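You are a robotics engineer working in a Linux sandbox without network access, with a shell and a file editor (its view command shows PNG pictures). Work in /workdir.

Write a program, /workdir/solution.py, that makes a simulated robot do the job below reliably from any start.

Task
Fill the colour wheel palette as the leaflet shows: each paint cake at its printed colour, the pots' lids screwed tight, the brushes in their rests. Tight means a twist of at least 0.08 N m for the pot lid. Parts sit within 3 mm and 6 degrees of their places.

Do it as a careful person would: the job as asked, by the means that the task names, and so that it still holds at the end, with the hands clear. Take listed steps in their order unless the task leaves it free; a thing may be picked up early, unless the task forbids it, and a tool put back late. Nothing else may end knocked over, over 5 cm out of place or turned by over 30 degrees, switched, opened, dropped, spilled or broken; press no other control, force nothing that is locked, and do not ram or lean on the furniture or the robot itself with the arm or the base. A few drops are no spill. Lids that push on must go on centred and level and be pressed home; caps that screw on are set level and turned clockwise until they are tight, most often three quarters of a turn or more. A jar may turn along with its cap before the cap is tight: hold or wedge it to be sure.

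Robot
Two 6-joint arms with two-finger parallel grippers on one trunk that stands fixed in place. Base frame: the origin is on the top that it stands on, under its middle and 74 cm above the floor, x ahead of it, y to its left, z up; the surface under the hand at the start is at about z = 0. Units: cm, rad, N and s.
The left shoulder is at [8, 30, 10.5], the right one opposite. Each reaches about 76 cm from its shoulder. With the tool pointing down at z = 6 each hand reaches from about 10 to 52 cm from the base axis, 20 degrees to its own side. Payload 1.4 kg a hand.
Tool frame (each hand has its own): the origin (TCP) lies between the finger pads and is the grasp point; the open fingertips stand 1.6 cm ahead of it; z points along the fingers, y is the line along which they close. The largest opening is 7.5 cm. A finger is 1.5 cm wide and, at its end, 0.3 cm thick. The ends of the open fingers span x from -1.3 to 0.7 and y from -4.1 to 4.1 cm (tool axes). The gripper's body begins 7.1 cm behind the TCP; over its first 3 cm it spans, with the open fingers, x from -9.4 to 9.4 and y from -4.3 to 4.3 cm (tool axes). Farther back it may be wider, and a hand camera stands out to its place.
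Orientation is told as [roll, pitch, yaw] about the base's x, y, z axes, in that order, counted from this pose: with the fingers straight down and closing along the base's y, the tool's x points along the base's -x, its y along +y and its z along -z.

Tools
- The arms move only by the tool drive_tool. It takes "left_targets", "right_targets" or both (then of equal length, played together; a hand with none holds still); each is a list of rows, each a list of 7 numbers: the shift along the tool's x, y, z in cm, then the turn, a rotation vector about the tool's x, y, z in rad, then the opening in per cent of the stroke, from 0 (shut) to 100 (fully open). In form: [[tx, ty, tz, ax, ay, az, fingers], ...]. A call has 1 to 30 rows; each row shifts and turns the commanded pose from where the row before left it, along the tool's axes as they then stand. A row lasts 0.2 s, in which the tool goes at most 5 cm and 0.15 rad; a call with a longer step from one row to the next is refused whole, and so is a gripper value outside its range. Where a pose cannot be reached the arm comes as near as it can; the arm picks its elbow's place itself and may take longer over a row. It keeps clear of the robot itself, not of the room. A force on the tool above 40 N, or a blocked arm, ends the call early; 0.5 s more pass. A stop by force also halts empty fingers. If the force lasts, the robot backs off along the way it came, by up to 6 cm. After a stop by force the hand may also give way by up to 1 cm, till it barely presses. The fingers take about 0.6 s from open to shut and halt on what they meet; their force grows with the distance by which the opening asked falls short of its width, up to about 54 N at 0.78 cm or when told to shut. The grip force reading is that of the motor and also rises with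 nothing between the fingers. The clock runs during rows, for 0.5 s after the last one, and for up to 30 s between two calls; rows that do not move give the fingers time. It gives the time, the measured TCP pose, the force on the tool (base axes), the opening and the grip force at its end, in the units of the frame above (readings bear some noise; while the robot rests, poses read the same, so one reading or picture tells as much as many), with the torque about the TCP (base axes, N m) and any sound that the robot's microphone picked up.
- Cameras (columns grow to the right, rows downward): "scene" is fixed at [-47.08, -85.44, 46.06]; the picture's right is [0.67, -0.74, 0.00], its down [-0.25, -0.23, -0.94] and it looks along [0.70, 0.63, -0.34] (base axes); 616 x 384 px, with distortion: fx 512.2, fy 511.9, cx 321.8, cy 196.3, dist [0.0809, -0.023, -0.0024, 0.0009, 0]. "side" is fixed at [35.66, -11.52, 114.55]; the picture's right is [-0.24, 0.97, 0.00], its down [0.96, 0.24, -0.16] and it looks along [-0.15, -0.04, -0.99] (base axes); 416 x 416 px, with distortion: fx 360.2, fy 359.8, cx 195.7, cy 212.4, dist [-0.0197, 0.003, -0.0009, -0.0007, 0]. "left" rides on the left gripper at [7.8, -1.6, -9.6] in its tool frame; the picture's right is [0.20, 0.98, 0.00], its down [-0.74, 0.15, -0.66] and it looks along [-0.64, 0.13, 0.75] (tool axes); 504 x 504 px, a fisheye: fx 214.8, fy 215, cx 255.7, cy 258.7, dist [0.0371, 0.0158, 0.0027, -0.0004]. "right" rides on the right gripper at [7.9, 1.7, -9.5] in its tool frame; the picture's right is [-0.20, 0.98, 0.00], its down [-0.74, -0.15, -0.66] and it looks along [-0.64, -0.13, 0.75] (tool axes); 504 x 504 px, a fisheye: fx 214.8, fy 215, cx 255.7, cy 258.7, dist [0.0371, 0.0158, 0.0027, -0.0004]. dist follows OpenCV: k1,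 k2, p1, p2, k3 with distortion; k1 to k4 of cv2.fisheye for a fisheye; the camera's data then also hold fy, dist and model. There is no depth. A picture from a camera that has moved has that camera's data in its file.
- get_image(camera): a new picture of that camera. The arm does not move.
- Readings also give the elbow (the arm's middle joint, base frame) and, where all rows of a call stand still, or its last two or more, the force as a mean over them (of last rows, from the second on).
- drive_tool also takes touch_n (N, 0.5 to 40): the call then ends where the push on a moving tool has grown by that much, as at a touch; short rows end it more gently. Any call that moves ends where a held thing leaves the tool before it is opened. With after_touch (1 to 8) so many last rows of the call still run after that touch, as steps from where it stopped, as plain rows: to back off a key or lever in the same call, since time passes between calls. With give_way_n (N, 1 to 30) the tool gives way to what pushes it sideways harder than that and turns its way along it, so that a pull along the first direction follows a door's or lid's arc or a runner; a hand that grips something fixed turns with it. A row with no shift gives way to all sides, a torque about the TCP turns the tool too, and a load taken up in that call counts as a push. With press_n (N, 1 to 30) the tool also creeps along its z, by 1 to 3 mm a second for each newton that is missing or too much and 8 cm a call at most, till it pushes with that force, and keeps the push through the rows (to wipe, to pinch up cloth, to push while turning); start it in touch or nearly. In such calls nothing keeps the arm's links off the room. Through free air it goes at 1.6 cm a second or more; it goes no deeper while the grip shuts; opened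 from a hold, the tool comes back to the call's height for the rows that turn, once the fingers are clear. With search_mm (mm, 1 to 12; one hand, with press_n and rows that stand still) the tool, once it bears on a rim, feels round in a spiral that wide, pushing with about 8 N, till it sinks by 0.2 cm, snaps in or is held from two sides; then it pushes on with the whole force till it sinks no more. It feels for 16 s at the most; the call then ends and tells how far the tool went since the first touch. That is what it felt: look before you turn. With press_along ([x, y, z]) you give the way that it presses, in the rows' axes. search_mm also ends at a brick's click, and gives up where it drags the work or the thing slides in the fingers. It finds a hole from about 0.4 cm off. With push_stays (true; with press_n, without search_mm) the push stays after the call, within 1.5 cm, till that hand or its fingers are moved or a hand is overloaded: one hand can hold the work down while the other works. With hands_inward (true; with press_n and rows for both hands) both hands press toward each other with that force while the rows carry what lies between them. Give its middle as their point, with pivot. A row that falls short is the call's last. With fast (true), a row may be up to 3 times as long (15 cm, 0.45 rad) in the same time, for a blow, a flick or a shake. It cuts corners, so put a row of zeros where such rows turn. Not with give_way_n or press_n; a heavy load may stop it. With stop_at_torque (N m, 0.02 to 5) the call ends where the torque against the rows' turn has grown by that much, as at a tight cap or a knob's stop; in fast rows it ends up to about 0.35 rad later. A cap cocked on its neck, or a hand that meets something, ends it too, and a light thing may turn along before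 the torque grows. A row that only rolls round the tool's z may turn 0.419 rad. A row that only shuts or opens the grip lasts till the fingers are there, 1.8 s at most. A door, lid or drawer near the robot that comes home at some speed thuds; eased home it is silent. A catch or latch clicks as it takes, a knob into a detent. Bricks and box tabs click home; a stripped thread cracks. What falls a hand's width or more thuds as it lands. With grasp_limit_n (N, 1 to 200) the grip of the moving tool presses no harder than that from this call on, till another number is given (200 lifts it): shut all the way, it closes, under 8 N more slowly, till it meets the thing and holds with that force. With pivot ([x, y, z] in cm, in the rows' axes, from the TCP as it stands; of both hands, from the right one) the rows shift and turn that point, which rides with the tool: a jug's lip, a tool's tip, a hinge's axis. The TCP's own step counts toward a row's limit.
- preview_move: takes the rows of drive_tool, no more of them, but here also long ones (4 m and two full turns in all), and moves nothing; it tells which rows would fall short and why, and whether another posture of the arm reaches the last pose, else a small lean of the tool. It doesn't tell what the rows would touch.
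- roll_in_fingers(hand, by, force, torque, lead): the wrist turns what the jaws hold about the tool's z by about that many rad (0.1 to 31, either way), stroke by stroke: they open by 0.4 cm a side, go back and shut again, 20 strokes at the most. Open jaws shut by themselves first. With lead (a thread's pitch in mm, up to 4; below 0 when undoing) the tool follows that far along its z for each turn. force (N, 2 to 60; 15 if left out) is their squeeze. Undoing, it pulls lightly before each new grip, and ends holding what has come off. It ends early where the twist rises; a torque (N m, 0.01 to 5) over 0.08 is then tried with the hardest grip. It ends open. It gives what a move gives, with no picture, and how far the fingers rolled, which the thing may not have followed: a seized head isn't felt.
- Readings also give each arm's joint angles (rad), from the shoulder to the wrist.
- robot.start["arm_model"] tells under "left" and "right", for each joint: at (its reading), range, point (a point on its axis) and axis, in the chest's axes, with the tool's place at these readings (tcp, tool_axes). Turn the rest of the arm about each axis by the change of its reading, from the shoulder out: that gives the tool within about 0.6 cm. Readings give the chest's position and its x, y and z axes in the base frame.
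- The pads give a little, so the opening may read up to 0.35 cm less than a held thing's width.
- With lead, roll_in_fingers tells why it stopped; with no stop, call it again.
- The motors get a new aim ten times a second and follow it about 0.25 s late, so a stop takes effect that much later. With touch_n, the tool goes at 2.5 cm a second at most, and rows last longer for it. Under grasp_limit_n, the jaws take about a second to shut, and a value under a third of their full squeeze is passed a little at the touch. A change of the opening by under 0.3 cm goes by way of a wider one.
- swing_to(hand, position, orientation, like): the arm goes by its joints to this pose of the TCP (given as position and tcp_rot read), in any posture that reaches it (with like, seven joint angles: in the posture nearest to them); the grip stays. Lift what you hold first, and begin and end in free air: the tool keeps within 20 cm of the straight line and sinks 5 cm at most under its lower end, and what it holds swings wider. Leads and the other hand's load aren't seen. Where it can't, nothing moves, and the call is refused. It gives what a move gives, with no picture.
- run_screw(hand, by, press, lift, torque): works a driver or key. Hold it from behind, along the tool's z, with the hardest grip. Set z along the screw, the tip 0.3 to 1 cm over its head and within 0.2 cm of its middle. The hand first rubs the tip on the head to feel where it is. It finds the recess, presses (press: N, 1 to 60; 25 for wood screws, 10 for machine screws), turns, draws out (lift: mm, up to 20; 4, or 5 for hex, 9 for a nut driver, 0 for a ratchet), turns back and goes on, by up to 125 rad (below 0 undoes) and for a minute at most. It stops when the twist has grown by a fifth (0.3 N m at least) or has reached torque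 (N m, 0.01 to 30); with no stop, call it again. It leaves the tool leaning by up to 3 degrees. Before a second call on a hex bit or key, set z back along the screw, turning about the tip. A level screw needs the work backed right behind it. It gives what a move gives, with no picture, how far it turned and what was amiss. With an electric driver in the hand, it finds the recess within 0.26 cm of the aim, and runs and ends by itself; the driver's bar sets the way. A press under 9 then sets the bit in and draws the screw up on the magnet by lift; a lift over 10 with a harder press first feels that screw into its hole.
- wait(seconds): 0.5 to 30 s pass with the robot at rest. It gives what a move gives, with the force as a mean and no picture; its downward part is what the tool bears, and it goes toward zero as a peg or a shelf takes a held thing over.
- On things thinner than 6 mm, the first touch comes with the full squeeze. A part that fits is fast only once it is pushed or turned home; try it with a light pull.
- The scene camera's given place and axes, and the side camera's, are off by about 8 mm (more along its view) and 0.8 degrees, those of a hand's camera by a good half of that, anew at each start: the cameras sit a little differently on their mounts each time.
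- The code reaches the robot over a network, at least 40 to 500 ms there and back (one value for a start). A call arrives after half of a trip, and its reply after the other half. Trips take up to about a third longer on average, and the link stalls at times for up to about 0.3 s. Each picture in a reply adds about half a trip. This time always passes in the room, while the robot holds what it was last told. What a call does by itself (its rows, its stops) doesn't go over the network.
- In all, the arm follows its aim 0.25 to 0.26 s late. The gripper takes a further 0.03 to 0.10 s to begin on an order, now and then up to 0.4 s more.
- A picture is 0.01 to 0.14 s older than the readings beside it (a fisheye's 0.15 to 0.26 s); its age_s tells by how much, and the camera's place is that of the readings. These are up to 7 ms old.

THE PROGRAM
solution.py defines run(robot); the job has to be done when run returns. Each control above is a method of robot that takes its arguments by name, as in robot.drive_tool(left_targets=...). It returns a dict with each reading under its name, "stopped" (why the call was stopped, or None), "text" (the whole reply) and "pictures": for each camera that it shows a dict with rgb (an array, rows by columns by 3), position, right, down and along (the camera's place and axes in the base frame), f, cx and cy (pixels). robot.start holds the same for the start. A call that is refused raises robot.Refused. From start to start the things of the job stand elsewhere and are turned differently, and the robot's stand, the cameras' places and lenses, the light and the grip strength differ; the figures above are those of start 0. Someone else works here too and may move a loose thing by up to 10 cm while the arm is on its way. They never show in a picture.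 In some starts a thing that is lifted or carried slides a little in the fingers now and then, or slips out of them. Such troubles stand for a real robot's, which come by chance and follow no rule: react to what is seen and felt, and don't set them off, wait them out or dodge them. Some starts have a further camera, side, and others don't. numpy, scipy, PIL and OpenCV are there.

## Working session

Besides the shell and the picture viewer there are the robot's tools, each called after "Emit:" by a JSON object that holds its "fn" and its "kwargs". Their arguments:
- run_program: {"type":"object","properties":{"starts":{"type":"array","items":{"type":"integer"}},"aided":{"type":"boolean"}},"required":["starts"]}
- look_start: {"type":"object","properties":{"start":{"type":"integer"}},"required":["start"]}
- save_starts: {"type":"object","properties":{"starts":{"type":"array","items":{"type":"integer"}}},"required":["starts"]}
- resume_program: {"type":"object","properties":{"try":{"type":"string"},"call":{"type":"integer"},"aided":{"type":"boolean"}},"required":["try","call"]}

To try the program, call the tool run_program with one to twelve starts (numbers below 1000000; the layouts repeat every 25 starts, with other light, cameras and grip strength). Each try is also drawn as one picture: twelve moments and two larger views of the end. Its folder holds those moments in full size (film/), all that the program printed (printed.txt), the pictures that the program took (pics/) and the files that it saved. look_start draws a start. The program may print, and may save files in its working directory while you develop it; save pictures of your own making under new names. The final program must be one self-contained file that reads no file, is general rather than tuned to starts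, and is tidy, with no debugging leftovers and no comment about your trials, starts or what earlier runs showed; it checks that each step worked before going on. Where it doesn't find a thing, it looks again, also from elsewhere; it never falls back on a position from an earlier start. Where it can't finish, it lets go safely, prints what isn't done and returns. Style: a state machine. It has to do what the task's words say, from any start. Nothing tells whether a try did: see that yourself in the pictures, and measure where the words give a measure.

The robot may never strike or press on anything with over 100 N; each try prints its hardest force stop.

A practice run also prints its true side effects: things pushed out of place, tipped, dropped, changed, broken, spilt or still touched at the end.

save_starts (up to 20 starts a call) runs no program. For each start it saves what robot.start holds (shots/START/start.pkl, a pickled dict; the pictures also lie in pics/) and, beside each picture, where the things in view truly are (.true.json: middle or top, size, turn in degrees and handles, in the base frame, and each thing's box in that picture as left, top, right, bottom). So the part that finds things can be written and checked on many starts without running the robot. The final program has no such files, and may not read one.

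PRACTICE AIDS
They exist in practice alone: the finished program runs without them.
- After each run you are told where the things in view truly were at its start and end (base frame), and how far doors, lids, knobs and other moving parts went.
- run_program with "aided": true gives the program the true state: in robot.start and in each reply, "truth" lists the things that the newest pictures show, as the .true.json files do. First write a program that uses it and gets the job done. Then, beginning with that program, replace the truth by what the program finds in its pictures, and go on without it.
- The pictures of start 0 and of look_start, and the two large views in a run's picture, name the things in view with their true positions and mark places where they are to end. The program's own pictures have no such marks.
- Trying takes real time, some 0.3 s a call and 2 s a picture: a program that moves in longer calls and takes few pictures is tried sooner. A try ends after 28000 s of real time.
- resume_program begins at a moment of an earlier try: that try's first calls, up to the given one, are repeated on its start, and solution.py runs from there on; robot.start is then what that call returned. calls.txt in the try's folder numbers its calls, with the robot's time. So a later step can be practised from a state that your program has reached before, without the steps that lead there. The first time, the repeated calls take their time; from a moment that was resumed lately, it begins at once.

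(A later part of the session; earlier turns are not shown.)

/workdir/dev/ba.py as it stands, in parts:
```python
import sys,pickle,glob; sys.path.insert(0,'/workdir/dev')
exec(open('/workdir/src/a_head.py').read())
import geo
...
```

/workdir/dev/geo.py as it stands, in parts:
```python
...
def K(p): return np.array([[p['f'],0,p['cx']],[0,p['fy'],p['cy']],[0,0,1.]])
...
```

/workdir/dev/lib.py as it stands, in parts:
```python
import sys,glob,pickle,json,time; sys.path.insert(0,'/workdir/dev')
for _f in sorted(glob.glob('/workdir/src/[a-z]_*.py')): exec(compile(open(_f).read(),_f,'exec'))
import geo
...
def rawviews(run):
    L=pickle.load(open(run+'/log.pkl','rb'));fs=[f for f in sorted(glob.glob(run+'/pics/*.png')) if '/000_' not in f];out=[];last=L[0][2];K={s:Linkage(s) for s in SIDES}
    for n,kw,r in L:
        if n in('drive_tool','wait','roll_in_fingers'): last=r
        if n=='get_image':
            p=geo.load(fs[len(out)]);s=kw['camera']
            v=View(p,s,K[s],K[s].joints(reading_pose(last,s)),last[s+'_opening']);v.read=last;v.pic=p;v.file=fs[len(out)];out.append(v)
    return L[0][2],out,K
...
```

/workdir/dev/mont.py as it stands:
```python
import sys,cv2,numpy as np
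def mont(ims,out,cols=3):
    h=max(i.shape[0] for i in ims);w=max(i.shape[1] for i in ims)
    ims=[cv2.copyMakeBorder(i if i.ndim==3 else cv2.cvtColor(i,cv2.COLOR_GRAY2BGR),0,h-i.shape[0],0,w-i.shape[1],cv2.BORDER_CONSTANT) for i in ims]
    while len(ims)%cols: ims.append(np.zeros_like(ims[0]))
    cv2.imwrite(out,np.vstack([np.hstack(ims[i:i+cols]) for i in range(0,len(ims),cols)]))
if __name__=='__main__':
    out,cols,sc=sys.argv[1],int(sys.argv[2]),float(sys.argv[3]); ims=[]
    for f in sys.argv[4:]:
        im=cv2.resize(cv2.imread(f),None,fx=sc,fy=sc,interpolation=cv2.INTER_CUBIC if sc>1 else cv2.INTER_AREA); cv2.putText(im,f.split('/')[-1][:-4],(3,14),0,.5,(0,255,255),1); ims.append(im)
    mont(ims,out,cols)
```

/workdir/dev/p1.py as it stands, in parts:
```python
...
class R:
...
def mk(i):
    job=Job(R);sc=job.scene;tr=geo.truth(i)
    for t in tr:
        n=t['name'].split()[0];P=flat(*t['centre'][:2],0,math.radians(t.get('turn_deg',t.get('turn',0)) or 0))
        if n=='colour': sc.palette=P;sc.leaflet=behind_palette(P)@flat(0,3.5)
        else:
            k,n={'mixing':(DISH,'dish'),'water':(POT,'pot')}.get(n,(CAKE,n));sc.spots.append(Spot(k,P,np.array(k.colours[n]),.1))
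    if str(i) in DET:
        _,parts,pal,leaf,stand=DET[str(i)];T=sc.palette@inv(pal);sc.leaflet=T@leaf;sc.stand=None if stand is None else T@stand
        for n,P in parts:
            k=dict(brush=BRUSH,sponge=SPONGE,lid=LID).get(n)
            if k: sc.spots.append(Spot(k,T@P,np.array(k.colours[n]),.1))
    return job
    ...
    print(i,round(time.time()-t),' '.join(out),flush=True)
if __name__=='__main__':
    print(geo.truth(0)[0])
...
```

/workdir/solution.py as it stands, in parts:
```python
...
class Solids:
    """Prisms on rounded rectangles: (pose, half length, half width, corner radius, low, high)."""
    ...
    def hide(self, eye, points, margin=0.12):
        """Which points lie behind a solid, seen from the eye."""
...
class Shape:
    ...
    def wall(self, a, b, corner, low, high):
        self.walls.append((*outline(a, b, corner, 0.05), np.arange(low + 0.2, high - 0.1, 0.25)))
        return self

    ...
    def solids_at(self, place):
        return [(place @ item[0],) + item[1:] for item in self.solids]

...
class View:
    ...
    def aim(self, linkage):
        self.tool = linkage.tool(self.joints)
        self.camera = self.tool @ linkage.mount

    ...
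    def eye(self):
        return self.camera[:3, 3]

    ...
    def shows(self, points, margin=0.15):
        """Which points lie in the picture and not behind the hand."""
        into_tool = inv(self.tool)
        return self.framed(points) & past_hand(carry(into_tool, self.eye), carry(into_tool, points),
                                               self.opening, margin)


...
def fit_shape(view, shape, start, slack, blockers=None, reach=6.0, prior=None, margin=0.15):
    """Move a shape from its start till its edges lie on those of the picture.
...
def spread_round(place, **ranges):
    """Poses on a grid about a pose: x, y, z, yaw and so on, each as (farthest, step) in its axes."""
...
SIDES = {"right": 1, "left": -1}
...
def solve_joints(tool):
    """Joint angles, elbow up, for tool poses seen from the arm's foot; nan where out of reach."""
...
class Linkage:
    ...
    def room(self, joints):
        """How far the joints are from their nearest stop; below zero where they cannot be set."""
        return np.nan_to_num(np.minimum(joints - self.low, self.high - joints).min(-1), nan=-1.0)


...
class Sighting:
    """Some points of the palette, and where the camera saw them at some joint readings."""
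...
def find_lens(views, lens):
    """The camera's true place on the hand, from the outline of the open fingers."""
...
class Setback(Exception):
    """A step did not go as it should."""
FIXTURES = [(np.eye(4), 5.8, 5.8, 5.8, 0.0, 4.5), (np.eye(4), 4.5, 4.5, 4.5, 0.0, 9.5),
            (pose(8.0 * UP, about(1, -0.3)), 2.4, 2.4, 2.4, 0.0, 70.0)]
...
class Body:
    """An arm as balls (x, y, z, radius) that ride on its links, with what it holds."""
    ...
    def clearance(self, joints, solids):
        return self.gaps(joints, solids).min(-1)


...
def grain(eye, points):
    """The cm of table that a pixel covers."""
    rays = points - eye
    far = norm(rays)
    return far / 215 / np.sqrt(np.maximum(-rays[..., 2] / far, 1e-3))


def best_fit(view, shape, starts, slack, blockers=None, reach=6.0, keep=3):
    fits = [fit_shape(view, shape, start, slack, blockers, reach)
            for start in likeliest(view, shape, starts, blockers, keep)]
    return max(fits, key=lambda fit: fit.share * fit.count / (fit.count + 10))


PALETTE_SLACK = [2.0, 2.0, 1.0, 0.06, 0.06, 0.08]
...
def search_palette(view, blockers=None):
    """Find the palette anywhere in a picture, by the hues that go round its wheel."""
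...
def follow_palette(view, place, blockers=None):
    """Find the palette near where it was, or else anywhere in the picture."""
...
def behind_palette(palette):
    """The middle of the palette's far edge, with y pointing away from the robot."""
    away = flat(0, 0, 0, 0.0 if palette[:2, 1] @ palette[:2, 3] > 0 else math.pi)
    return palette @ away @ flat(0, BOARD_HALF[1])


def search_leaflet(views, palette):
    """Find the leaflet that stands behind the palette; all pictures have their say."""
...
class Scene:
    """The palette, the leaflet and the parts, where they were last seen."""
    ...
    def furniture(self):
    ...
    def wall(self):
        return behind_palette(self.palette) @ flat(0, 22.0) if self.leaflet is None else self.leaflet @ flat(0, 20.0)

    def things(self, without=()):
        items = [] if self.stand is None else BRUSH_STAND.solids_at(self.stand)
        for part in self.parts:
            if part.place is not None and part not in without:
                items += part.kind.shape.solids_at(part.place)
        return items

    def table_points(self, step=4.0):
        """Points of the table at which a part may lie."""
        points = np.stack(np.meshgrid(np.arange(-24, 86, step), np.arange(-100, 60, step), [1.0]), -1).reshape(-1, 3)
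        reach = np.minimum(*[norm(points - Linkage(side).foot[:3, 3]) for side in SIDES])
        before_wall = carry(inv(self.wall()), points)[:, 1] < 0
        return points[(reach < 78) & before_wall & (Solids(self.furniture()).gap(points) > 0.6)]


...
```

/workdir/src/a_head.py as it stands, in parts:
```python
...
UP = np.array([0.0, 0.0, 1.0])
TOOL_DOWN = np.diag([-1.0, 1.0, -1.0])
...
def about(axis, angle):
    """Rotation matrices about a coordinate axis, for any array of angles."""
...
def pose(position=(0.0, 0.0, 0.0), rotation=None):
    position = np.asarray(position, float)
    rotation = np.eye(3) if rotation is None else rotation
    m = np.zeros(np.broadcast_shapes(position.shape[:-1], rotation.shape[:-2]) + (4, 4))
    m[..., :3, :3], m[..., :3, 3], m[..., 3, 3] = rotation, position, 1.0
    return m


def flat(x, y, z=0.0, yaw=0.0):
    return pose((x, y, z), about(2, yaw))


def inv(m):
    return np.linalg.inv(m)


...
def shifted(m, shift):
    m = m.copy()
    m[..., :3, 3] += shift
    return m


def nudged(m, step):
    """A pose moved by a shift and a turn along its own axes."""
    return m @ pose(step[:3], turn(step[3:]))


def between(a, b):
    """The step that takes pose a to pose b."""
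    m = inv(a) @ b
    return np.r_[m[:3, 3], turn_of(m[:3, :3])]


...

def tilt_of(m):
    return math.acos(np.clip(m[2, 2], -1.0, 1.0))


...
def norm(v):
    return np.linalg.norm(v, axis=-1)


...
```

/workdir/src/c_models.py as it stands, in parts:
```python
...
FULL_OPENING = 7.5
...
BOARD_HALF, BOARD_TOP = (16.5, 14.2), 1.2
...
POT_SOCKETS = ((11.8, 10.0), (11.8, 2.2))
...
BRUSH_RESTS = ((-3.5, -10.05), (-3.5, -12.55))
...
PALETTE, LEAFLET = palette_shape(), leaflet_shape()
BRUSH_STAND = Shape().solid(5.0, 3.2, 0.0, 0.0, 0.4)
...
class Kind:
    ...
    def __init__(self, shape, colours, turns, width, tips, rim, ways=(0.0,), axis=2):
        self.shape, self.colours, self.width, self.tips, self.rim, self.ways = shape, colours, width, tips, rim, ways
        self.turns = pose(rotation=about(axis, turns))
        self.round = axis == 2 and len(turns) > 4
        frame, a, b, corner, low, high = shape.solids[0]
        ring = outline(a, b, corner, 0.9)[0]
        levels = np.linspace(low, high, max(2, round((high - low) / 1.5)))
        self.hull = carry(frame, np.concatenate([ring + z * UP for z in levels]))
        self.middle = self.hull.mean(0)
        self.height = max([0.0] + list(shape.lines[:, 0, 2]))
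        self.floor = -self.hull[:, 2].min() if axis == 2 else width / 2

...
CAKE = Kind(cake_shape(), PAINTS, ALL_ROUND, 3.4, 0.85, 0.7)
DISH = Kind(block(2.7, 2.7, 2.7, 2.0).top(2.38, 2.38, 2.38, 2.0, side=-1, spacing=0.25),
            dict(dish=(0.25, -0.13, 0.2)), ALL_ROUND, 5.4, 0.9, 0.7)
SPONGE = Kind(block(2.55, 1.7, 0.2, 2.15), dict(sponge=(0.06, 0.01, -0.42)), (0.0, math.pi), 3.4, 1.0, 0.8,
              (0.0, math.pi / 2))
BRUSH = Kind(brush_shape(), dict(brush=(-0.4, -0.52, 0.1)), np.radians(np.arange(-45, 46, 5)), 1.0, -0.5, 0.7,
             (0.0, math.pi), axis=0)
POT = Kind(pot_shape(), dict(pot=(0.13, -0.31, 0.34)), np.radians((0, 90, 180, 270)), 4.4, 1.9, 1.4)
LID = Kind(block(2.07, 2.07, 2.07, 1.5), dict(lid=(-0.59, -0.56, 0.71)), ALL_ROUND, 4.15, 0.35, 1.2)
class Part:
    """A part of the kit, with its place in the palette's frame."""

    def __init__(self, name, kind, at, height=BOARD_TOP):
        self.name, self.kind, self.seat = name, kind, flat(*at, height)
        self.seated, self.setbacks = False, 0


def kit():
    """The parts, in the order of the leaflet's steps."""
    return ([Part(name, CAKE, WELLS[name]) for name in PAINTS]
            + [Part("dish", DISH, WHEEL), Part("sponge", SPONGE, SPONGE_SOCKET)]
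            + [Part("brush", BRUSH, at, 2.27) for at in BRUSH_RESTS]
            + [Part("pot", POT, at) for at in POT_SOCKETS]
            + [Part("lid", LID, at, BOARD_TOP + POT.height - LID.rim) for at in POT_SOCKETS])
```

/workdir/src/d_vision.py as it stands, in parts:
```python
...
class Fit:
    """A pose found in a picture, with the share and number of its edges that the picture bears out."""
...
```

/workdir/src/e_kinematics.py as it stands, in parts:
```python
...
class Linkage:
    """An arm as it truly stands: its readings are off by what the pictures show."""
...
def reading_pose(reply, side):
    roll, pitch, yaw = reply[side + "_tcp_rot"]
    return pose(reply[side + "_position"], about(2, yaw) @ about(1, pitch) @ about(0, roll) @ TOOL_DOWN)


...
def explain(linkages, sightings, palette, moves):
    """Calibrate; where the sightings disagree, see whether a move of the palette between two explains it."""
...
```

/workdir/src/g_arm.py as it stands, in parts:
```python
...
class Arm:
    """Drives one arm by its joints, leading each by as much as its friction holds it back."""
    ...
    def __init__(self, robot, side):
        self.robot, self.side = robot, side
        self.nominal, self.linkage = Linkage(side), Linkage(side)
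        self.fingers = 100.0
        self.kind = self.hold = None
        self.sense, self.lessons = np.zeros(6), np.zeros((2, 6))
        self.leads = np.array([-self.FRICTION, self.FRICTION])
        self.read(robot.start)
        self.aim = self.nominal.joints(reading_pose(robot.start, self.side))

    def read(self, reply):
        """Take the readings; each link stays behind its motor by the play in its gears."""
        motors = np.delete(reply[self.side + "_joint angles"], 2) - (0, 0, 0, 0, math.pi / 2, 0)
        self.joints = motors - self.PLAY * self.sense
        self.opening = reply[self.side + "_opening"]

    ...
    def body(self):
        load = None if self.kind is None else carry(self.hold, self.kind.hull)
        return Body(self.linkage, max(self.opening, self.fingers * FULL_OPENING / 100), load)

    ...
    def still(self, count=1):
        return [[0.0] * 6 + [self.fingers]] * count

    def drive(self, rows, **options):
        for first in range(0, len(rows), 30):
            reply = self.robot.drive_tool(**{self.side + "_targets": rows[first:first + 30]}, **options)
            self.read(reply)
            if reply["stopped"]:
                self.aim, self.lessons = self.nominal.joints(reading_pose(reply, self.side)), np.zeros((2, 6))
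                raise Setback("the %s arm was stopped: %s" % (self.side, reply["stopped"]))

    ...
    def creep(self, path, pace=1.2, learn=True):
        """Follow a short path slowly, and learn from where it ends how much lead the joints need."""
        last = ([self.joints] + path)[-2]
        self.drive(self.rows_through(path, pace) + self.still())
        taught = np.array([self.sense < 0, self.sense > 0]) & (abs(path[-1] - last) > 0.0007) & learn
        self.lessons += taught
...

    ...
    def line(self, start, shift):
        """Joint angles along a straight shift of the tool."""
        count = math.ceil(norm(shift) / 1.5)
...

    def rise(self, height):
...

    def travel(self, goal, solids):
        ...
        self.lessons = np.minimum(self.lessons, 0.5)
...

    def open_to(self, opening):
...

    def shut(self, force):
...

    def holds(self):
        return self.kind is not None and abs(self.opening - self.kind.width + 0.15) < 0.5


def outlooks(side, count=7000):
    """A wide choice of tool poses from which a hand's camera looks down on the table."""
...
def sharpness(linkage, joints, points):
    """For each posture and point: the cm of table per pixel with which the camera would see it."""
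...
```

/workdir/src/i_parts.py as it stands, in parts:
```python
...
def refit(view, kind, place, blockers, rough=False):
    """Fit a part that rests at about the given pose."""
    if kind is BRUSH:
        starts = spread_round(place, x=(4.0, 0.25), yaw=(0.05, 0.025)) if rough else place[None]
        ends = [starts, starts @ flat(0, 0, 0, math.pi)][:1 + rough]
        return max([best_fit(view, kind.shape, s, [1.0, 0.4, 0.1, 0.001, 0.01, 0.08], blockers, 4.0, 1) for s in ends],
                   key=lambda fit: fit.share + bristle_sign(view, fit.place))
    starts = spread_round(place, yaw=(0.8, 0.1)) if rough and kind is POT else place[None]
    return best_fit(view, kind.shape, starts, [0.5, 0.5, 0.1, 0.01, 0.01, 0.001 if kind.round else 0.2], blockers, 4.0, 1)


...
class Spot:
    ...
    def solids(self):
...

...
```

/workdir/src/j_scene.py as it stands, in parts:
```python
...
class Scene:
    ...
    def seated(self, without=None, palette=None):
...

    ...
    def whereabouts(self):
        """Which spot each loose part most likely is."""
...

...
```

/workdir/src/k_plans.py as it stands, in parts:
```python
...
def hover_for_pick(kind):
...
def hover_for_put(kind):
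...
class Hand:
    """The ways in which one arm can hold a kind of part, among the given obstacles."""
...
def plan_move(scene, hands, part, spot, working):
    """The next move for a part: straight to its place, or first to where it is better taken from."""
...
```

```bash
cd /workdir/dev; sed -i "s/t.get('turn_deg',t.get('turn',0)) or 0/t['yaw']/; s/sc.leaflet=T@leaf;/sc.leaflet=sc.leaflet if leaf is None else T@leaf;/; /print(geo.truth(0)\[0\])/d" p1.py; OMP_NUM_THREADS=1 python p1.py 0 1 2 20 11 9 17 19
```

```text
1 2 pin:R30(3.1) red:R10(2.6) ora:R10(2.7) yel:R20(2.9) gre:R10(2.7) tea:R10(2.6) blu:R10(2.6) pur:R20(2.6) gre:R10(2.6) bro:R20(2.6) bla:R38(4.0) whi:L20(3.0) dis:L30(2.9) bru:R-10(2.9) bru:R-10(3.0) pot:R10(1.9) pot:R10(1.5) lid:R0(3.9) lid:R0(4.1)
0 2 pin:L20(3.0) red:R-10(3.0) ora:R10(2.7) yel:L30(3.3) gre:R10(2.9) tea:R10(2.6) blu:R10(2.6) pur:R20(2.8) gre:R10(2.8) bro:R20(2.7) bla:R20(2.9) whi:L20(2.9) dis:L20(2.5) spo:R10(2.9) bru:R10(2.4) bru:R10(2.6) pot:R10(1.7) pot:R10(1.5) lid:R0(4.1) lid:R0(4.3)
20 2 pin:L20(2.9) red:R10(2.8) ora:R10(2.6) yel:L20(2.9) gre:R10(2.8) tea:R10(2.6) blu:R20(2.7) pur:L30(3.7) gre:R20(2.9) bro:L20(2.9) bla:L10(2.6) whi:R10(3.0) dis:L20(2.9) spo:R10(3.0) bru:R10(2.8) bru:R10(2.7) pot:R10(1.5) pot:R10(1.5) lid:R0(3.5) lid:R0(3.7)
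2 2 pin:R30(3.3) red:R10(2.6) ora:R10(2.7) yel:L20(2.8) gre:R20(2.9) tea:R10(2.6) blu:R-10(3.1) pur:R-10(3.6) gre:R10(2.6) bro:R-10(3.1) bla:R20(3.0) whi:R10(2.7) dis:R10(2.5) spo:R0(inf) bru:R20(2.0) pot:R20(2.3) pot:R10(1.7) lid:R20(7.4) lid:R10(5.2)
9 2 pin:L20(2.9) red:R10(2.7) ora:R10(2.7) yel:R20(2.9) gre:R10(2.7) tea:R10(2.7) blu:R10(2.6) pur:R20(2.7) gre:R10(2.8) bro:R10(2.6) bla:R30(3.5) whi:L20(2.8) dis:L30(3.1) spo:R10(2.8) bru:R-10(3.9) bru:R-10(4.6) pot:R10(1.6) pot:R10(1.5) lid:R0(3.8) lid:R0(3.9)
11 2 pin:L-20(3.5) red:R10(2.7) ora:R10(2.7) yel:R10(2.8) gre:R10(2.7) tea:R20(2.7) blu:R10(2.6) pur:R-10(3.2) gre:R10(2.6) bro:R20(2.6) bla:L20(3.2) whi:L10(2.6) dis:R20(2.7) spo:R20(3.6) bru:R20(2.7) bru:R20(3.6) pot:R20(2.2) pot:R30(2.4) lid:R20(6.6)
19 2 pin:R20(2.7) red:R10(2.6) ora:R20(2.8) yel:R20(2.9) gre:R10(2.8) tea:R10(2.7) blu:R10(2.6) pur:R10(2.9) gre:R10(2.7) bro:R10(2.6) bla:R38(4.0) whi:R20(3.0) dis:L20(2.8) spo:R30(4.4) bru:R-10(2.7) bru:R-10(3.3) pot:R10(1.6) pot:R10(1.5) lid:R0(4.4)
17 2 pin:R30(3.3) red:R10(2.6) ora:R10(2.6) yel:R20(2.8) gre:R10(2.7) tea:R10(2.6) blu:R-10(2.9) pur:R10(2.8) gre:R10(2.6) bro:R10(2.8) bla:R30(3.4) whi:R10(2.8) dis:R-10(2.6) bru:R10(4.1) bru:R10(4.9) pot:R10(1.7) pot:R10(1.5) lid:R0(3.7) lid:R0(3.2)
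```

```bash
cd /workdir; cp -r src /tmp/src_bak1; cat > src/m_job.py <<'E'


# ------------------------------------------------------------------ the job

GRIP_FORCE = 20.0
MOST_SETBACKS = 8
LOW_THINGS = (np.eye(4), 200.0, 200.0, 0.0, 0.0, 4.0)


class Job:
    """A state machine: each state does one step, checks it and gives the next state."""

    def __init__(self, robot):
        self.robot = robot
        self.arms = {side: Arm(robot, side) for side in SIDES}
        self.outlooks = {side: outlooks(side) for side in SIDES}
        self.scene = Scene()
        self.arm = self.arms["right"]
        self.views, self.sightings, self.moves = [], [], []
        self.part = self.spot = self.move = self.palette = self.points = self.unseen = None
        self.looks = 0

    def run(self):
        state = self.find_palette
        while state is not None:
            try:
                state = state()
            except (Setback, self.robot.Refused) as trouble:
                print("%s: %s" % (self.part.name if self.part else "looking round", trouble))
                if self.part is None:
                    raise
                self.part.setbacks += 1
                state = self.recover if self.part.setbacks < MOST_SETBACKS + 3 else None

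    # -- helpers

    def other(self, arm):
        return next(other for other in self.arms.values() if other is not arm)

    def obstacles(self, arm, without=None, more=()):
        """What the arm has to keep clear of; an arm that is not at work is taken as parked."""
        other = self.other(arm)
        joints = other.joints if arm is self.arm else self.parking(other)
        return Solids(self.scene.furniture() + self.scene.things(without) + other.body().solids(joints) + list(more))

    def parking(self, arm):
        outward = -SIDES[arm.side]
        postures = np.array([solve_joints(pose(about(2, swing) @ (17.0, 0, 14.0), about(2, swing) @ TOOL_DOWN))
                             for swing in outward * np.array([1.0, 0.7, 0.4, 0.1, -0.2, -0.5])])
        gaps = arm.body().clearance(postures, Solids(self.scene.furniture()[len(FIXTURES):]))
        return postures[np.argmax(np.minimum(gaps, 1.5))]

    def use(self, arm):
        """Put an arm to work, with the other one parked."""
        if arm is not self.arm:
            self.go(self.parking(self.arm))
            self.arm = arm

    def go(self, joints):
        """Travel; an empty hand also stays above whatever may lie about unseen."""
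        if self.arm.linkage.room(joints) < 0:
            raise Setback("the place is out of reach")
        self.arm.travel(joints, self.obstacles(self.arm, more=[LOW_THINGS] * (self.arm.kind is None)))

    def look_from(self, arm, joints):
        self.use(arm)
        arm.open_to(FULL_OPENING)
        self.go(joints)
        return arm.look()

    def clear_outlooks(self, arm):
        joints = self.outlooks[arm.side]
        return joints[Body(arm.linkage, FULL_OPENING).clearance(joints, self.obstacles(arm, more=[LOW_THINGS])) > 1.8]

    def arm_solids(self):
        other = self.other(self.arm)
        return other.body().solids(other.joints) + self.arm.body().solids(self.arm.joints)[:len(Body.UPPER)]

    def observe(self, view):
        """Note the loose parts in a picture, and which bits of the table it shows well."""
        self.scene.observe(view, self.arm_solids())
        hiding = Solids(self.scene.furniture() + self.arm_solids())
        shown = view.shows(self.points, 0.8) & ~hiding.hide(view.eye, self.points)
        self.unseen[shown] *= np.interp(grain(view.eye, self.points[shown]), (0.1, 0.15, 0.2), (0.02, 0.1, 1.0))

    def see_palette(self, view, load=()):
        """The palette's pose as this very picture shows it."""
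        def blockers(place):
            return Solids(self.scene.seated(palette=place) + self.scene.furniture()[:len(FIXTURES)] + list(load))

        fit = follow_palette(view, self.scene.palette, blockers(self.scene.palette))
        if fit is None:
            raise Setback("the palette is not to be made out")
        if norm(between(self.scene.palette, fit.place)[:3]) > 0.5:
            fit = fit_shape(view, PALETTE, fit.place, PALETTE_SLACK, blockers(fit.place), 3.0)
        self.scene.palette = level(fit.place, 0.0)
        return fit.place

    # -- states: getting to know the table

    def find_palette(self):
        for radius, pitch in ((24.0, 0.2), (19.0, 0.05), (25.0, 0.45)):
            for swing in (0.5, 0.15, 0.85, -0.3):
                tool = pose(about(2, swing) @ (radius, 0, 15.0), about(2, swing) @ about(1, -pitch) @ TOOL_DOWN)
                self.views.append(self.look_from(self.arm, solve_joints(tool)))
                fit = search_palette(self.views[-1])
                if fit is not None:
                    self.scene.palette = level(fit.place, 0.0)
                    return self.calibrate
        raise Setback("the palette is nowhere to be seen")

    def calibrate(self):
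        """Learn one arm's errors from pictures of the palette in several postures."""
        arm = self.arms["left" if self.sightings else "right"]
        joints = self.clear_outlooks(arm)
        points = carry(self.scene.palette, PALETTE.lines[::12, 0])
        seen = (sharpness(arm.linkage, joints, points) < 0.2).mean(1)
        joints = joints[np.argsort(-seen)[:min(150, max(30, (seen > 0.6).sum()))]]
        tried, fits = [], []
        while len(fits) < 5:
            if len(tried) > 14:
                raise Setback("the %s camera does not make out the palette" % arm.side)
            apart = norm((joints[:, None] - np.array(tried or [arm.joints])) * (1, 1, 1, 1, 1, 0.4)).min(1)
            tried.append(joints[np.argmax(apart * bool(tried) - 0.25 * abs(joints - arm.joints).max(1))])
            self.views.append(self.look_from(arm, tried[-1]))
            fit = follow_palette(self.views[-1], self.scene.palette)
            if fit is not None:
                fits.append((self.views[-1], fit.place))
        self.sightings += [Sighting(view, place) for view, place in fits]
        arm.linkage.lens = find_lens([view for view, _ in fits], arm.linkage.lens)
        linkages = {side: arm.linkage for side, arm in self.arms.items()}
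        _, self.scene.palette = explain(linkages, self.sightings, self.scene.palette, self.moves)
        for view in self.views:
            view.aim(linkages[view.side])
        return self.find_leaflet if arm.side == "right" else self.take_stock

    def find_leaflet(self):
        """Find the leaflet, which the arms must not touch."""
        for farthest in (4.0, 14.0, 14.0, 14.0):
            self.scene.leaflet = search_leaflet(self.views, self.scene.palette, farthest)
            if self.scene.leaflet is not None:
                break
            joints = self.clear_outlooks(self.arm)
            points = carry(behind_palette(self.scene.palette) @ flat(0, 5.0), LEAFLET.lines[::6, 0]) * (1, 1, 0.3)
            seen = (sharpness(self.arm.linkage, joints, points) < 0.35).mean(1)
            fresh = np.min([norm(joints - view.joints) for view in self.views], 0) > 0.5
            self.views.append(self.look_from(self.arm, joints[np.argmax(seen * fresh)]))
        return self.calibrate

    def take_stock(self):
        self.points = self.scene.table_points()
        self.unseen = np.exp(-(norm(self.points - self.scene.palette[:3, 3]) / 40.0) ** 2)
        self.unseen[carry(inv(self.scene.wall()), self.points)[:, 1] < -84] *= 0.02
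        for view in self.views:
            self.observe(view)
        return self.choose_part

    def search(self):
        """Take one more look at the table, where least has been seen of it."""
        self.looks += 1
        choices = []
        for arm in self.arms.values():
            joints = self.clear_outlooks(arm)
            seen = np.interp(sharpness(arm.linkage, joints, self.points), (0.1, 0.15, 0.18), (1.0, 0.7, 0.0))
            gains = seen @ self.unseen / (3 + abs(joints - arm.joints).max(1)) * (1.0 if arm is self.arm else 0.4)
            choices.append((gains.max(), arm, joints[gains.argmax()], seen[gains.argmax()]))
        _, arm, joints, seen = max(choices, key=lambda choice: choice[0])
        self.unseen *= 1 - 0.6 * seen
        self.observe(self.look_from(arm, joints))
        return self.choose_part

    def miss_near(self, point):
        """Something is not where it was: the table round there has to be looked over again."""
        self.unseen = np.maximum(self.unseen, 3 * np.exp(-(norm(self.points - point) / 13.0) ** 2))
        self.looks = min(self.looks, 12)

    # -- states: one part after another

    def choose_part(self):
        due = [part for part in self.scene.parts if not part.seated and part.setbacks < MOST_SETBACKS]
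        found = self.scene.whereabouts()
        if any(part not in found for part in due) and self.looks < 24:
            return self.search
        due = [part for part in due if part in found and (part.under is None or part.under.seated)]
        if not due:
            return self.finish
        self.part = due[0]
        twins = [found[part] for part in found if part.name == self.part.name]
        plans = [(plan_move(self.scene, [Hand(arm, spot.kind, self.obstacles(arm, spot)) for arm in self.arms.values()],
                            self.part, spot, self.arm), spot) for spot in twins]
        self.move, self.spot = min(plans, key=lambda plan: plan[0].cost)
        if self.move.cost == np.inf:
            self.part.setbacks += 2
            raise Setback("no hand can take it to its place")
        return self.reach

    def reach(self):
        """Hover over the part and see exactly where it lies."""
        arm, move, spot = self.move.arm, self.move, self.spot
        self.use(arm)
        arm.open_to(move.width + PICK_ROOM)
        self.go(arm.linkage.joints(shifted(move.source @ move.grip, hover_for_pick(spot.kind) * UP)))
        view = arm.look()
        self.observe(view)
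        blockers = Solids(self.scene.things(spot)[len(BRUSH_STAND.solids) * (spot.kind is BRUSH):])
        turn_taken = inv(spot.place) @ move.source
        fit = refit(view, spot.kind, spot.place @ spot.kind.nearest_turn(turn_taken), blockers)
        found = self.scene.whereabouts()
        if spot not in self.scene.spots or fit.share < 0.55:
            self.scene.spots = [other for other in self.scene.spots if other is not spot]
            self.miss_near(spot.middle)
            raise Setback("it is no longer where it was seen")
        if all(found[part] is not spot for part in found if part.name == self.part.name):
            return self.choose_part
        if norm(between(move.source, fit.place) * (1, 1, 1, 0, 0, 5)) > 1.5:
            return self.choose_part
        move.source = fit.place
        return self.grasp

    def grasp(self):
        arm, move, kind = self.arm, self.move, self.spot.kind
        tool = move.source @ move.grip
        above = arm.linkage.joints(shifted(tool, (hover_for_pick(kind) - 0.6) * UP))
        if arm.linkage.room(above) < 0:
            raise Setback("it is out of reach")
        arm.creep([above] + arm.line(above, (0.6 - hover_for_pick(kind)) * UP))
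        arm.settle(tool @ Arm.TIPS, Arm.TIPS * (1, 1, 1, 1), 0.13, tries=3)
        arm.shut(GRIP_FORCE)
        arm.kind, arm.width, arm.hold = kind, move.width, inv(move.grip)
        arm.hold[[0, 2], 3] = (inv(arm.tool) @ move.source)[[0, 2], 3]
        self.scene.spots.remove(self.spot)
        self.scene.cleared.append(self.spot.middle)
        if arm.holds():
            arm.rise(hover_for_pick(kind) - 0.6)
        if not arm.holds():
            raise Setback("the fingers did not get hold of it")
        return self.carry

    def carry(self):
        arm, move = self.arm, self.move
        goal = self.scene.palette @ self.part.seat @ move.turn if move.final else move.goal
        self.go(arm.linkage.joints(shifted(goal @ inv(arm.hold), hover_for_put(arm.kind) * UP)))
        if not arm.holds():
            raise Setback("it slipped out of the fingers")
        return self.align if move.final else self.set_down

    def see_load(self, view):
        """See how the part sits in the fingers."""
        arm = self.arm
        frame = flat(0, 0, 0, self.move.way)
        slack = np.r_[abs(frame[:3, :3] @ (0.3, 0.04, 0.15)), abs(frame[:3, :3] @ (0.004, 0.06, 0.004))]
        fit = fit_shape(view, arm.kind.shape, view.tool @ arm.hold, slack, None, 5.0)
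        if fit.share < 0.7:
            starts = spread_round(view.tool @ arm.hold @ frame, x=(1.2, 0.2), z=(0.9, 0.3), pitch=(0.45, 0.15))
            fit = max(fit, best_fit(view, arm.kind.shape, starts @ inv(frame), 2 * slack), key=lambda f: f.share)
        if fit.share < 0.45:
            raise Setback("it is not to be made out between the fingers")
        arm.hold = inv(view.tool) @ fit.place
        return fit.place

    def align(self):
        """Bring the part just over its place, by pictures that show both."""
        arm, kind = self.arm, self.arm.kind
        for attempt in range(5):
            view = arm.look()
            place = self.see_load(view)
            self.palette = self.see_palette(view, kind.shape.solids_at(place))
            over = shifted(self.palette @ self.part.seat @ self.move.turn, (kind.rim + 0.25) * UP)
            joints = arm.linkage.joints(over @ inv(arm.hold))
            if arm.linkage.room(joints) < 0.02:
                raise Setback("its place is out of reach")
            over = shifted(over, -self.sinking(joints, 0.28)[1] * (1, 1, 0))
            off = between(over, place)
            if norm(off[:2]) > 2.0:
                return self.carry
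            if norm(off[:2]) < 0.06 + 0.015 * attempt and abs(off[2]) < 0.16 and abs(off[5]) * kind.twist < 0.05:
                break
            if abs(off[2]) > 0.3 or norm(off[3:]) > 0.06:
                arm.creep([joints])
            arm.settle(over, arm.hold, 0.045, kind.twist)
        return self.insert

    def sinking(self, joints, depth):
        """Joints for lowering the held part by the shoulder alone, and the shift that the part makes."""
        linkage, shoulder = self.arm.linkage, np.eye(6)[1]
        rate = ((linkage.tool(joints + 0.01 * shoulder) - linkage.tool(joints)) @ self.arm.hold)[:3, 3] / 0.01
        return joints - shoulder * depth / rate[2], -rate * depth / rate[2]

    def insert(self):
        """Let the part down into its place, and feel whether it went in."""
        arm, kind = self.arm, self.arm.kind
        seat = self.palette @ self.part.seat

        def height():
            return (inv(seat) @ arm.tool @ arm.hold)[2, 3]

        entered, shift = self.sinking(arm.joints, height() - kind.rim + 0.3)
        rest = (seat - arm.tool @ arm.hold)[:3, 3] - shift - 0.08 * UP
        arm.creep([entered, entered] + arm.line(entered, rest), 0.35, False)
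        if height() > 0.5 * kind.rim:
            arm.rise(1.0)
            raise Setback("it did not go into its place")
        return self.screw if kind is LID else self.release

    def let_go(self):
        arm = self.arm
        kind, arm.kind = arm.kind, None
        arm.open_to(arm.opening + PUT_ROOM + 0.15)
        arm.drive(arm.still(2))
        arm.rise(hover_for_pick(kind))

    def release(self):
        self.let_go()
        return self.check

    def set_down(self):
        """Put the part on a free place of the table."""
        arm, kind = self.arm, self.arm.kind
        place = self.see_load(arm.look())
        goal = level(place, kind.floor)
        above = arm.linkage.joints(shifted(goal @ inv(arm.hold), 0.8 * UP))
        if arm.linkage.room(above) < 0:
            above = arm.joints
        drop = carry(arm.linkage.tool(above) @ arm.hold, kind.hull)[:, 2].min() + 0.15
        arm.creep([above] + arm.line(above, -drop * UP), 0.6, False)
        self.spot.place = level(arm.tool @ arm.hold, kind.floor)
        self.scene.spots.append(self.spot)
        self.let_go()
        return self.choose_part

    def check(self):
        """See that the part sits in its place."""
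        part, view = self.part, self.arm.look()
        seat = self.see_palette(view, part.kind.shape.solids_at(self.palette @ part.seat)) @ part.seat @ self.move.turn
        blockers = Solids(self.scene.seated())
        fit = fit_shape(view, part.kind.shape, seat, [0.3, 0.3, 0.15, 0.05, 0.05, 0.1 * (not part.kind.round) + 0.001],
                        blockers, 5.0)
        off = between(seat, fit.place)
        self.verdict = (fit.share, fit.count, off)
        part.seated = True
        for lid in self.scene.parts:
            if lid.under is part:
                lid.seat[:2, 3] = (part.seat @ self.move.turn @ pose(off[:3]))[:2, 3]
        return self.choose_part

    def screw(self):
        return self.release

    def recover(self):
        arm = self.arm
        if arm.holds():
            return self.carry
        if arm.kind is not None:
            self.miss_near(arm.tool[:3, 3])
            arm.kind = None
            arm.open_to(FULL_OPENING)
        arm.rise(2.0)
        return self.choose_part

    def finish(self):
        self.part = None
        self.go(self.parking(self.arm))
        undone = [part.name for part in self.scene.parts if not part.seated]
        print("not done: " + ", ".join(undone) if undone else "the palette is filled")
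        return None


def run(robot):
    Job(robot).run()
E
python - <<'E'
import re
def sub(f,a,b,n=1):
    s=open('/workdir/src/'+f).read();assert a in s,(f,a);open('/workdir/src/'+f,'w').write(s.replace(a,b))
sub('m_job.py','Arm.TIPS * (1, 1, 1, 1)','Arm.TIPS')
sub('m_job.py','''        turn_taken = inv(spot.place) @ move.source
        fit = refit(view, spot.kind, spot.place @ spot.kind.nearest_turn(turn_taken), blockers)
''','''        turned = spot.place @ spot.kind.turns
        fit = refit(view, spot.kind, turned[norm((turned - move.source)[:, :3, :3]).sum(1).argmin()], blockers)
''')
sub('a_head.py','def tilt_of(m):','''def level(m, height):
    """A pose set upright at a height, with its x pointing the same way as seen from above."""
    return flat(*m[:2, 3], height, math.atan2(m[1, 0], m[0, 0]))


def tilt_of(m):''')
sub('g_arm.py','self.kind = self.hold = None','self.kind = self.hold = self.width = None')
sub('g_arm.py','self.opening - self.kind.width + 0.15','self.opening - self.width + 0.15')
sub('c_models.py','''    def __init__(self, name, kind, at, height=BOARD_TOP):
        self.name, self.kind, self.seat = name, kind, flat(*at, height)
''','''    def __init__(self, name, kind, at, height=BOARD_TOP, under=None):
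        self.name, self.kind, self.seat, self.under = name, kind, flat(*at, height), under
''')
sub('c_models.py','''    return ([Part(name, CAKE''','''    pots = [Part("pot", POT, at) for at in POT_SOCKETS]
    return ([Part(name, CAKE''')
sub('c_models.py','''for at in BRUSH_RESTS]
            + [Part("pot", POT, at) for at in POT_SOCKETS]
            + [Part("lid", LID, at, BOARD_TOP + POT.height - LID.rim) for at in POT_SOCKETS])''','''for at in BRUSH_RESTS] + pots
            + [Part("lid", LID, at, BOARD_TOP + POT.height - LID.rim, pot) for at, pot in zip(POT_SOCKETS, pots)])''')
sub('c_models.py','''        frame, a, b, corner, low, high = shape.solids[0]
''','''        self.twist = 0.2 if self.round else 2.5
        frame, a, b, corner, low, high = shape.solids[0]
''')
sub('i_parts.py','''[1.0, 0.4, 0.1, 0.001, 0.01, 0.08]''','''[1.0, 0.25, 0.15, 0.001, 0.01, 0.08]''')
E
cat > dev/hooks.py <<'E'


import pickle as _pk, time as _tm, traceback as _tb, copy as _cp
class Logged:
    def __init__(s,r): s._r=r; s.log=[]; s.start=r.start; s.Refused=r.Refused; s.n=0; s.t=0; s.log.append(('start',{},s._cl(r.start)))
    def _cl(s,r): return {k:(v if k!='pictures' else {c:{a:b for a,b in p.items() if a!='rgb'} for c,p in v.items()}) for k,v in r.items()}
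    def __getattr__(s,n):
        f=getattr(s._r,n)
        def g(**kw):
            t=_tm.time(); r=f(**kw); s.n+=1; s.t=r.get('time_s',s.t); s.log.append((n,kw,s._cl(r)|{'real':_tm.time()-t,'at':t,'n':s.n})); return r
        return g
def _snap(job):
    def pl(x):
        if isinstance(x,Kind): return ('kind',[k for k in 'CAKE DISH SPONGE BRUSH POT LID'.split() if globals()[k] is x][0])
        if isinstance(x,Arm): return ('arm',x.side)
        return x
    ob=lambda o:None if o is None else {k:(_cp.deepcopy(pl(v)) if k!='under' else None) for k,v in o.__dict__.items()}
    sc=job.scene
    return dict(palette=sc.palette,leaflet=sc.leaflet,stand=sc.stand,cleared=list(sc.cleared),parts=[ob(p) for p in sc.parts],spots=[ob(s) for s in sc.spots],
        arms={s:{k:_cp.deepcopy(pl(v)) for k,v in a.__dict__.items() if k not in('robot','nominal','linkage')}|dict(lens=a.linkage.lens,errors=a.linkage.errors) for s,a in job.arms.items()},
        arm=job.arm.side,part=None if job.part is None else sc.parts.index(job.part),spot=ob(job.spot),spot_i=sc.spots.index(job.spot) if job.spot in sc.spots else None,move=ob(job.move),local=job.palette,looks=job.looks,
        points=job.points if _snap.first else None,unseen=None if job.unseen is None else job.unseen.astype('f2'))
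_snap.first=True
_STATES='find_palette calibrate find_leaflet take_stock search choose_part reach grasp carry align insert release set_down check screw recover finish'.split()+globals().get('_MORE',[])
def run(robot):
    robot=Logged(robot);job=Job(robot);t=_tm.time();tr=open('trace.txt','w')
    def T(*a): print(robot.n,round(robot.t),*a,file=tr,flush=True)
    globals()['_T']=T
    np.set_printoptions(precision=3,suppress=True,linewidth=200)
    for name in _STATES:
        def wrap(name=name,f=getattr(job,name)):
            robot.log.append(('state',dict(name=name,n=robot.n,snap=_snap(job)),None));_snap.first=job.points is None
            T(name,job.part and job.part.name,job.arm.side)
            try: r=f()
            except Exception as e: T('   !!',repr(e));raise
            if name=='check': T('   verdict',job.part.name,*job.verdict)
            if name=='choose_part' and r==job.reach: T('   plan',job.part.name,job.move.arm.side,'final',job.move.final,'cost',round(job.move.cost,1),'pitch',round(math.degrees(math.asin((flat(0,0,0,-job.move.way)@job.move.grip)[0,2]))),job.spot.middle)
            if name=='grasp': T('   opening',job.arm.opening,between(inv(job.move.grip),job.arm.hold))
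            return r
        setattr(job,name,wrap)
    look=Arm.look
    def lk(arm):
        v=look(arm);robot.log.append(('view',dict(side=arm.side,joints=arm.joints,opening=arm.opening,hold=_cp.deepcopy(arm.hold) if arm.kind else None,n=robot.n),None));return v
    Arm.look=lk
    drive=Arm.drive
    def dr(arm,rows,**k):
        q0=arm.joints
        try: return drive(arm,rows,**k)
        finally: robot.log.append(('note',dict(side=arm.side,q0=q0,q=arm.joints,aim=arm.aim,sense=arm.sense,leads=arm.leads.copy(),n=robot.n),None))
    Arm.drive=dr
    settle=Arm.settle
    def st(arm,goal,point,*a,**k):
        b=between(goal,arm.tool@point);n=robot.n;settle(arm,goal,point,*a,**k);T('   settle',b[:3],'->',between(goal,arm.tool@point),robot.n-n)
    Arm.settle=st
    sl,sp=job.see_load,job.see_palette
    def see_load(view):
        h=job.arm.hold;r=sl(view);T('   load',between(h,job.arm.hold));return r
    def see_palette(view,*a):
        p=job.scene.palette;r=sp(view,*a);T('   palette',between(p,r),'' if job.arm.kind is None else between(r@job.part.seat@job.move.turn,view.tool@job.arm.hold));return r
    job.see_load,job.see_palette=see_load,see_palette
    try:
        if '_prepare' in globals(): _prepare(job)
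        job.run()
    except Exception: _tb.print_exc()
    finally:
        _pk.dump(robot.log,open('log.pkl','wb'))
        print('real',round(_tm.time()-t),'cpu',round(_tm.process_time()),'calls',robot.n,'pics',sum(n=='get_image' for n,_,_ in robot.log))
E
cat > dev/x_first.py <<'E'


def _prepare(job):
    keep=[p for p in job.scene.parts if p.name in('pink','red','white','dish','sponge','brush','pot','lid')]
    for p in job.scene.parts:
        if p not in keep: p.setbacks=99
E
cat src/[a-z]_*.py dev/x_first.py dev/hooks.py > solution.py; python -m pyflakes solution.py 2>/dev/null | head
```

```text
(no output)
```

```bash
cd /workdir/dev; cat > mock.py <<'E'
import lib
from lib import *
import p1,copy,io,contextlib
from multiprocessing import Pool
class Mock:
    class Refused(Exception): pass
    def __init__(s):
        s.start=p1.R.start;s.K={k:Linkage(k) for k in SIDES};s.cmd={k:reading_pose(s.start,k) for k in SIDES};s.q={k:s.K[k].joints(s.cmd[k]) for k in SIDES};s.op={k:7.5 for k in SIDES};s.t=0;s.n=0;s.pics=0;s.rng=np.random.default_rng(0)
    def drive_tool(s,**kw):
        side='left' if 'left_targets' in kw else 'right';rows=kw[side+'_targets'];assert 1<=len(rows)<=30
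        for r in rows:
            assert norm(np.array(r[:3]))<=5 and norm(np.array(r[3:6]))<=.15 and np.isfinite(r).all(),r
            s.cmd[side]=nudged(s.cmd[side],np.array(r[:6]));a=s.K[side].joints(s.cmd[side]);assert s.K[side].room(a)>-.01,a
            d=Arm.FRICTION*.9+Arm.SCATTER*s.rng.normal(size=6)*.8+.002;s.q[side]=np.clip(s.q[side],a-d,a+d)
            s.op[side]=r[6]*.075 if r[6]>0 else s.job.move.width-.1
        s.t+=.2*len(rows)+.75;s.n+=1
        T=s.K[side].tool(s.q[side]);e=Rotation.from_matrix(T[:3,:3]@TOOL_DOWN).as_euler('xyz')
        return {'stopped':None,side+'_joint angles':np.insert(s.q[side]+(0,0,0,0,math.pi/2,0),2,0).tolist(),side+'_opening':s.op[side],side+'_position':T[:3,3],side+'_tcp_rot':e}
    def get_image(s,camera): s.pics+=1;return s.start
lib.refit=lambda v,k,p,*a,**kw:Fit(p,1,100)
lib.fit_shape=lambda v,s,p,*a,**kw:Fit(p,1,200)
lib.follow_palette=lambda v,p,*a,**kw:Fit(p,1,200)
Scene.observe=lambda *a:None
def one(i):
    j0=p1.mk(i);R=Mock();job=Job(R);R.job=job;job.scene=j0.scene;t=time.time();job.looks=99
    job.find_palette=job.take_stock;o=io.StringIO()
    with contextlib.redirect_stdout(o):
        try: job.run()
        except Exception: import traceback;print(traceback.format_exc()[-900:])
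    print(i,'cpu',round(time.time()-t),'sim',round(R.t),'calls',R.n,'pics',R.pics,o.getvalue().replace('\n',' | '),flush=True)
if __name__=='__main__':
    Pool(2).map(one,[int(a) for a in sys.argv[1:]],1)
E
OMP_NUM_THREADS=1 python mock.py 0 1 2 20 11 9
```

```text
0 cpu 6 sim 478 calls 225 pics 80 Traceback (most recent call last): |   File "/workdir/dev/mock.py", line 28, in one |     try: job.run() |          ~~~~~~~^^ |   File "/workdir/src/m_job.py", line 27, in run |     state = state() |   File "/workdir/src/m_job.py", line 181, in choose_part |     found = self.scene.whereabouts() |   File "/workdir/src/j_scene.py", line 61, in whereabouts |     for k, spot in enumerate(self.spots)] for part in parts]).reshape(len(parts), -1) |                                                               ~~~~~~~^^^^^^^^^^^^^^^^ | ValueError: cannot reshape array of size 0 into shape (0,newaxis) |  | 
1 cpu 6 sim 440 calls 202 pics 76 not done: sponge | 
20 cpu 7 sim 522 calls 236 pics 80 Traceback (most recent call last): |   File "/workdir/dev/mock.py", line 28, in one |     try: job.run() |          ~~~~~~~^^ |   File "/workdir/src/m_job.py", line 27, in run |     state = state() |   File "/workdir/src/m_job.py", line 181, in choose_part |     found = self.scene.whereabouts() |   File "/workdir/src/j_scene.py", line 61, in whereabouts |     for k, spot in enumerate(self.spots)] for part in parts]).reshape(len(parts), -1) |                                                               ~~~~~~~^^^^^^^^^^^^^^^^ | ValueError: cannot reshape array of size 0 into shape (0,newaxis) |  | 
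2 cpu 11 sim 417 calls 207 pics 68 purple: no clear way for the arm | purple: no clear way for the arm | purple: no clear way for the arm | purple: no clear way for the arm | purple: no clear way for the arm | purple: no clear way for the arm | purple: no clear way for the arm | purple: no clear way for the arm | sponge: no hand can take it to its place | sponge: no hand can take it to its place | sponge: no hand can take it to its place | not done: purple, sponge, brush | 
11 cpu 6 sim 429 calls 206 pics 76 not done: lid | 
9 cpu 8 sim 451 calls 220 pics 76 dish: no clear way for the arm | dish: no clear way for the arm | dish: no clear way for the arm | dish: no clear way for the arm | dish: no clear way for the arm | dish: no clear way for the arm | dish: no clear way for the arm | dish: no clear way for the arm | not done: dish | 
```

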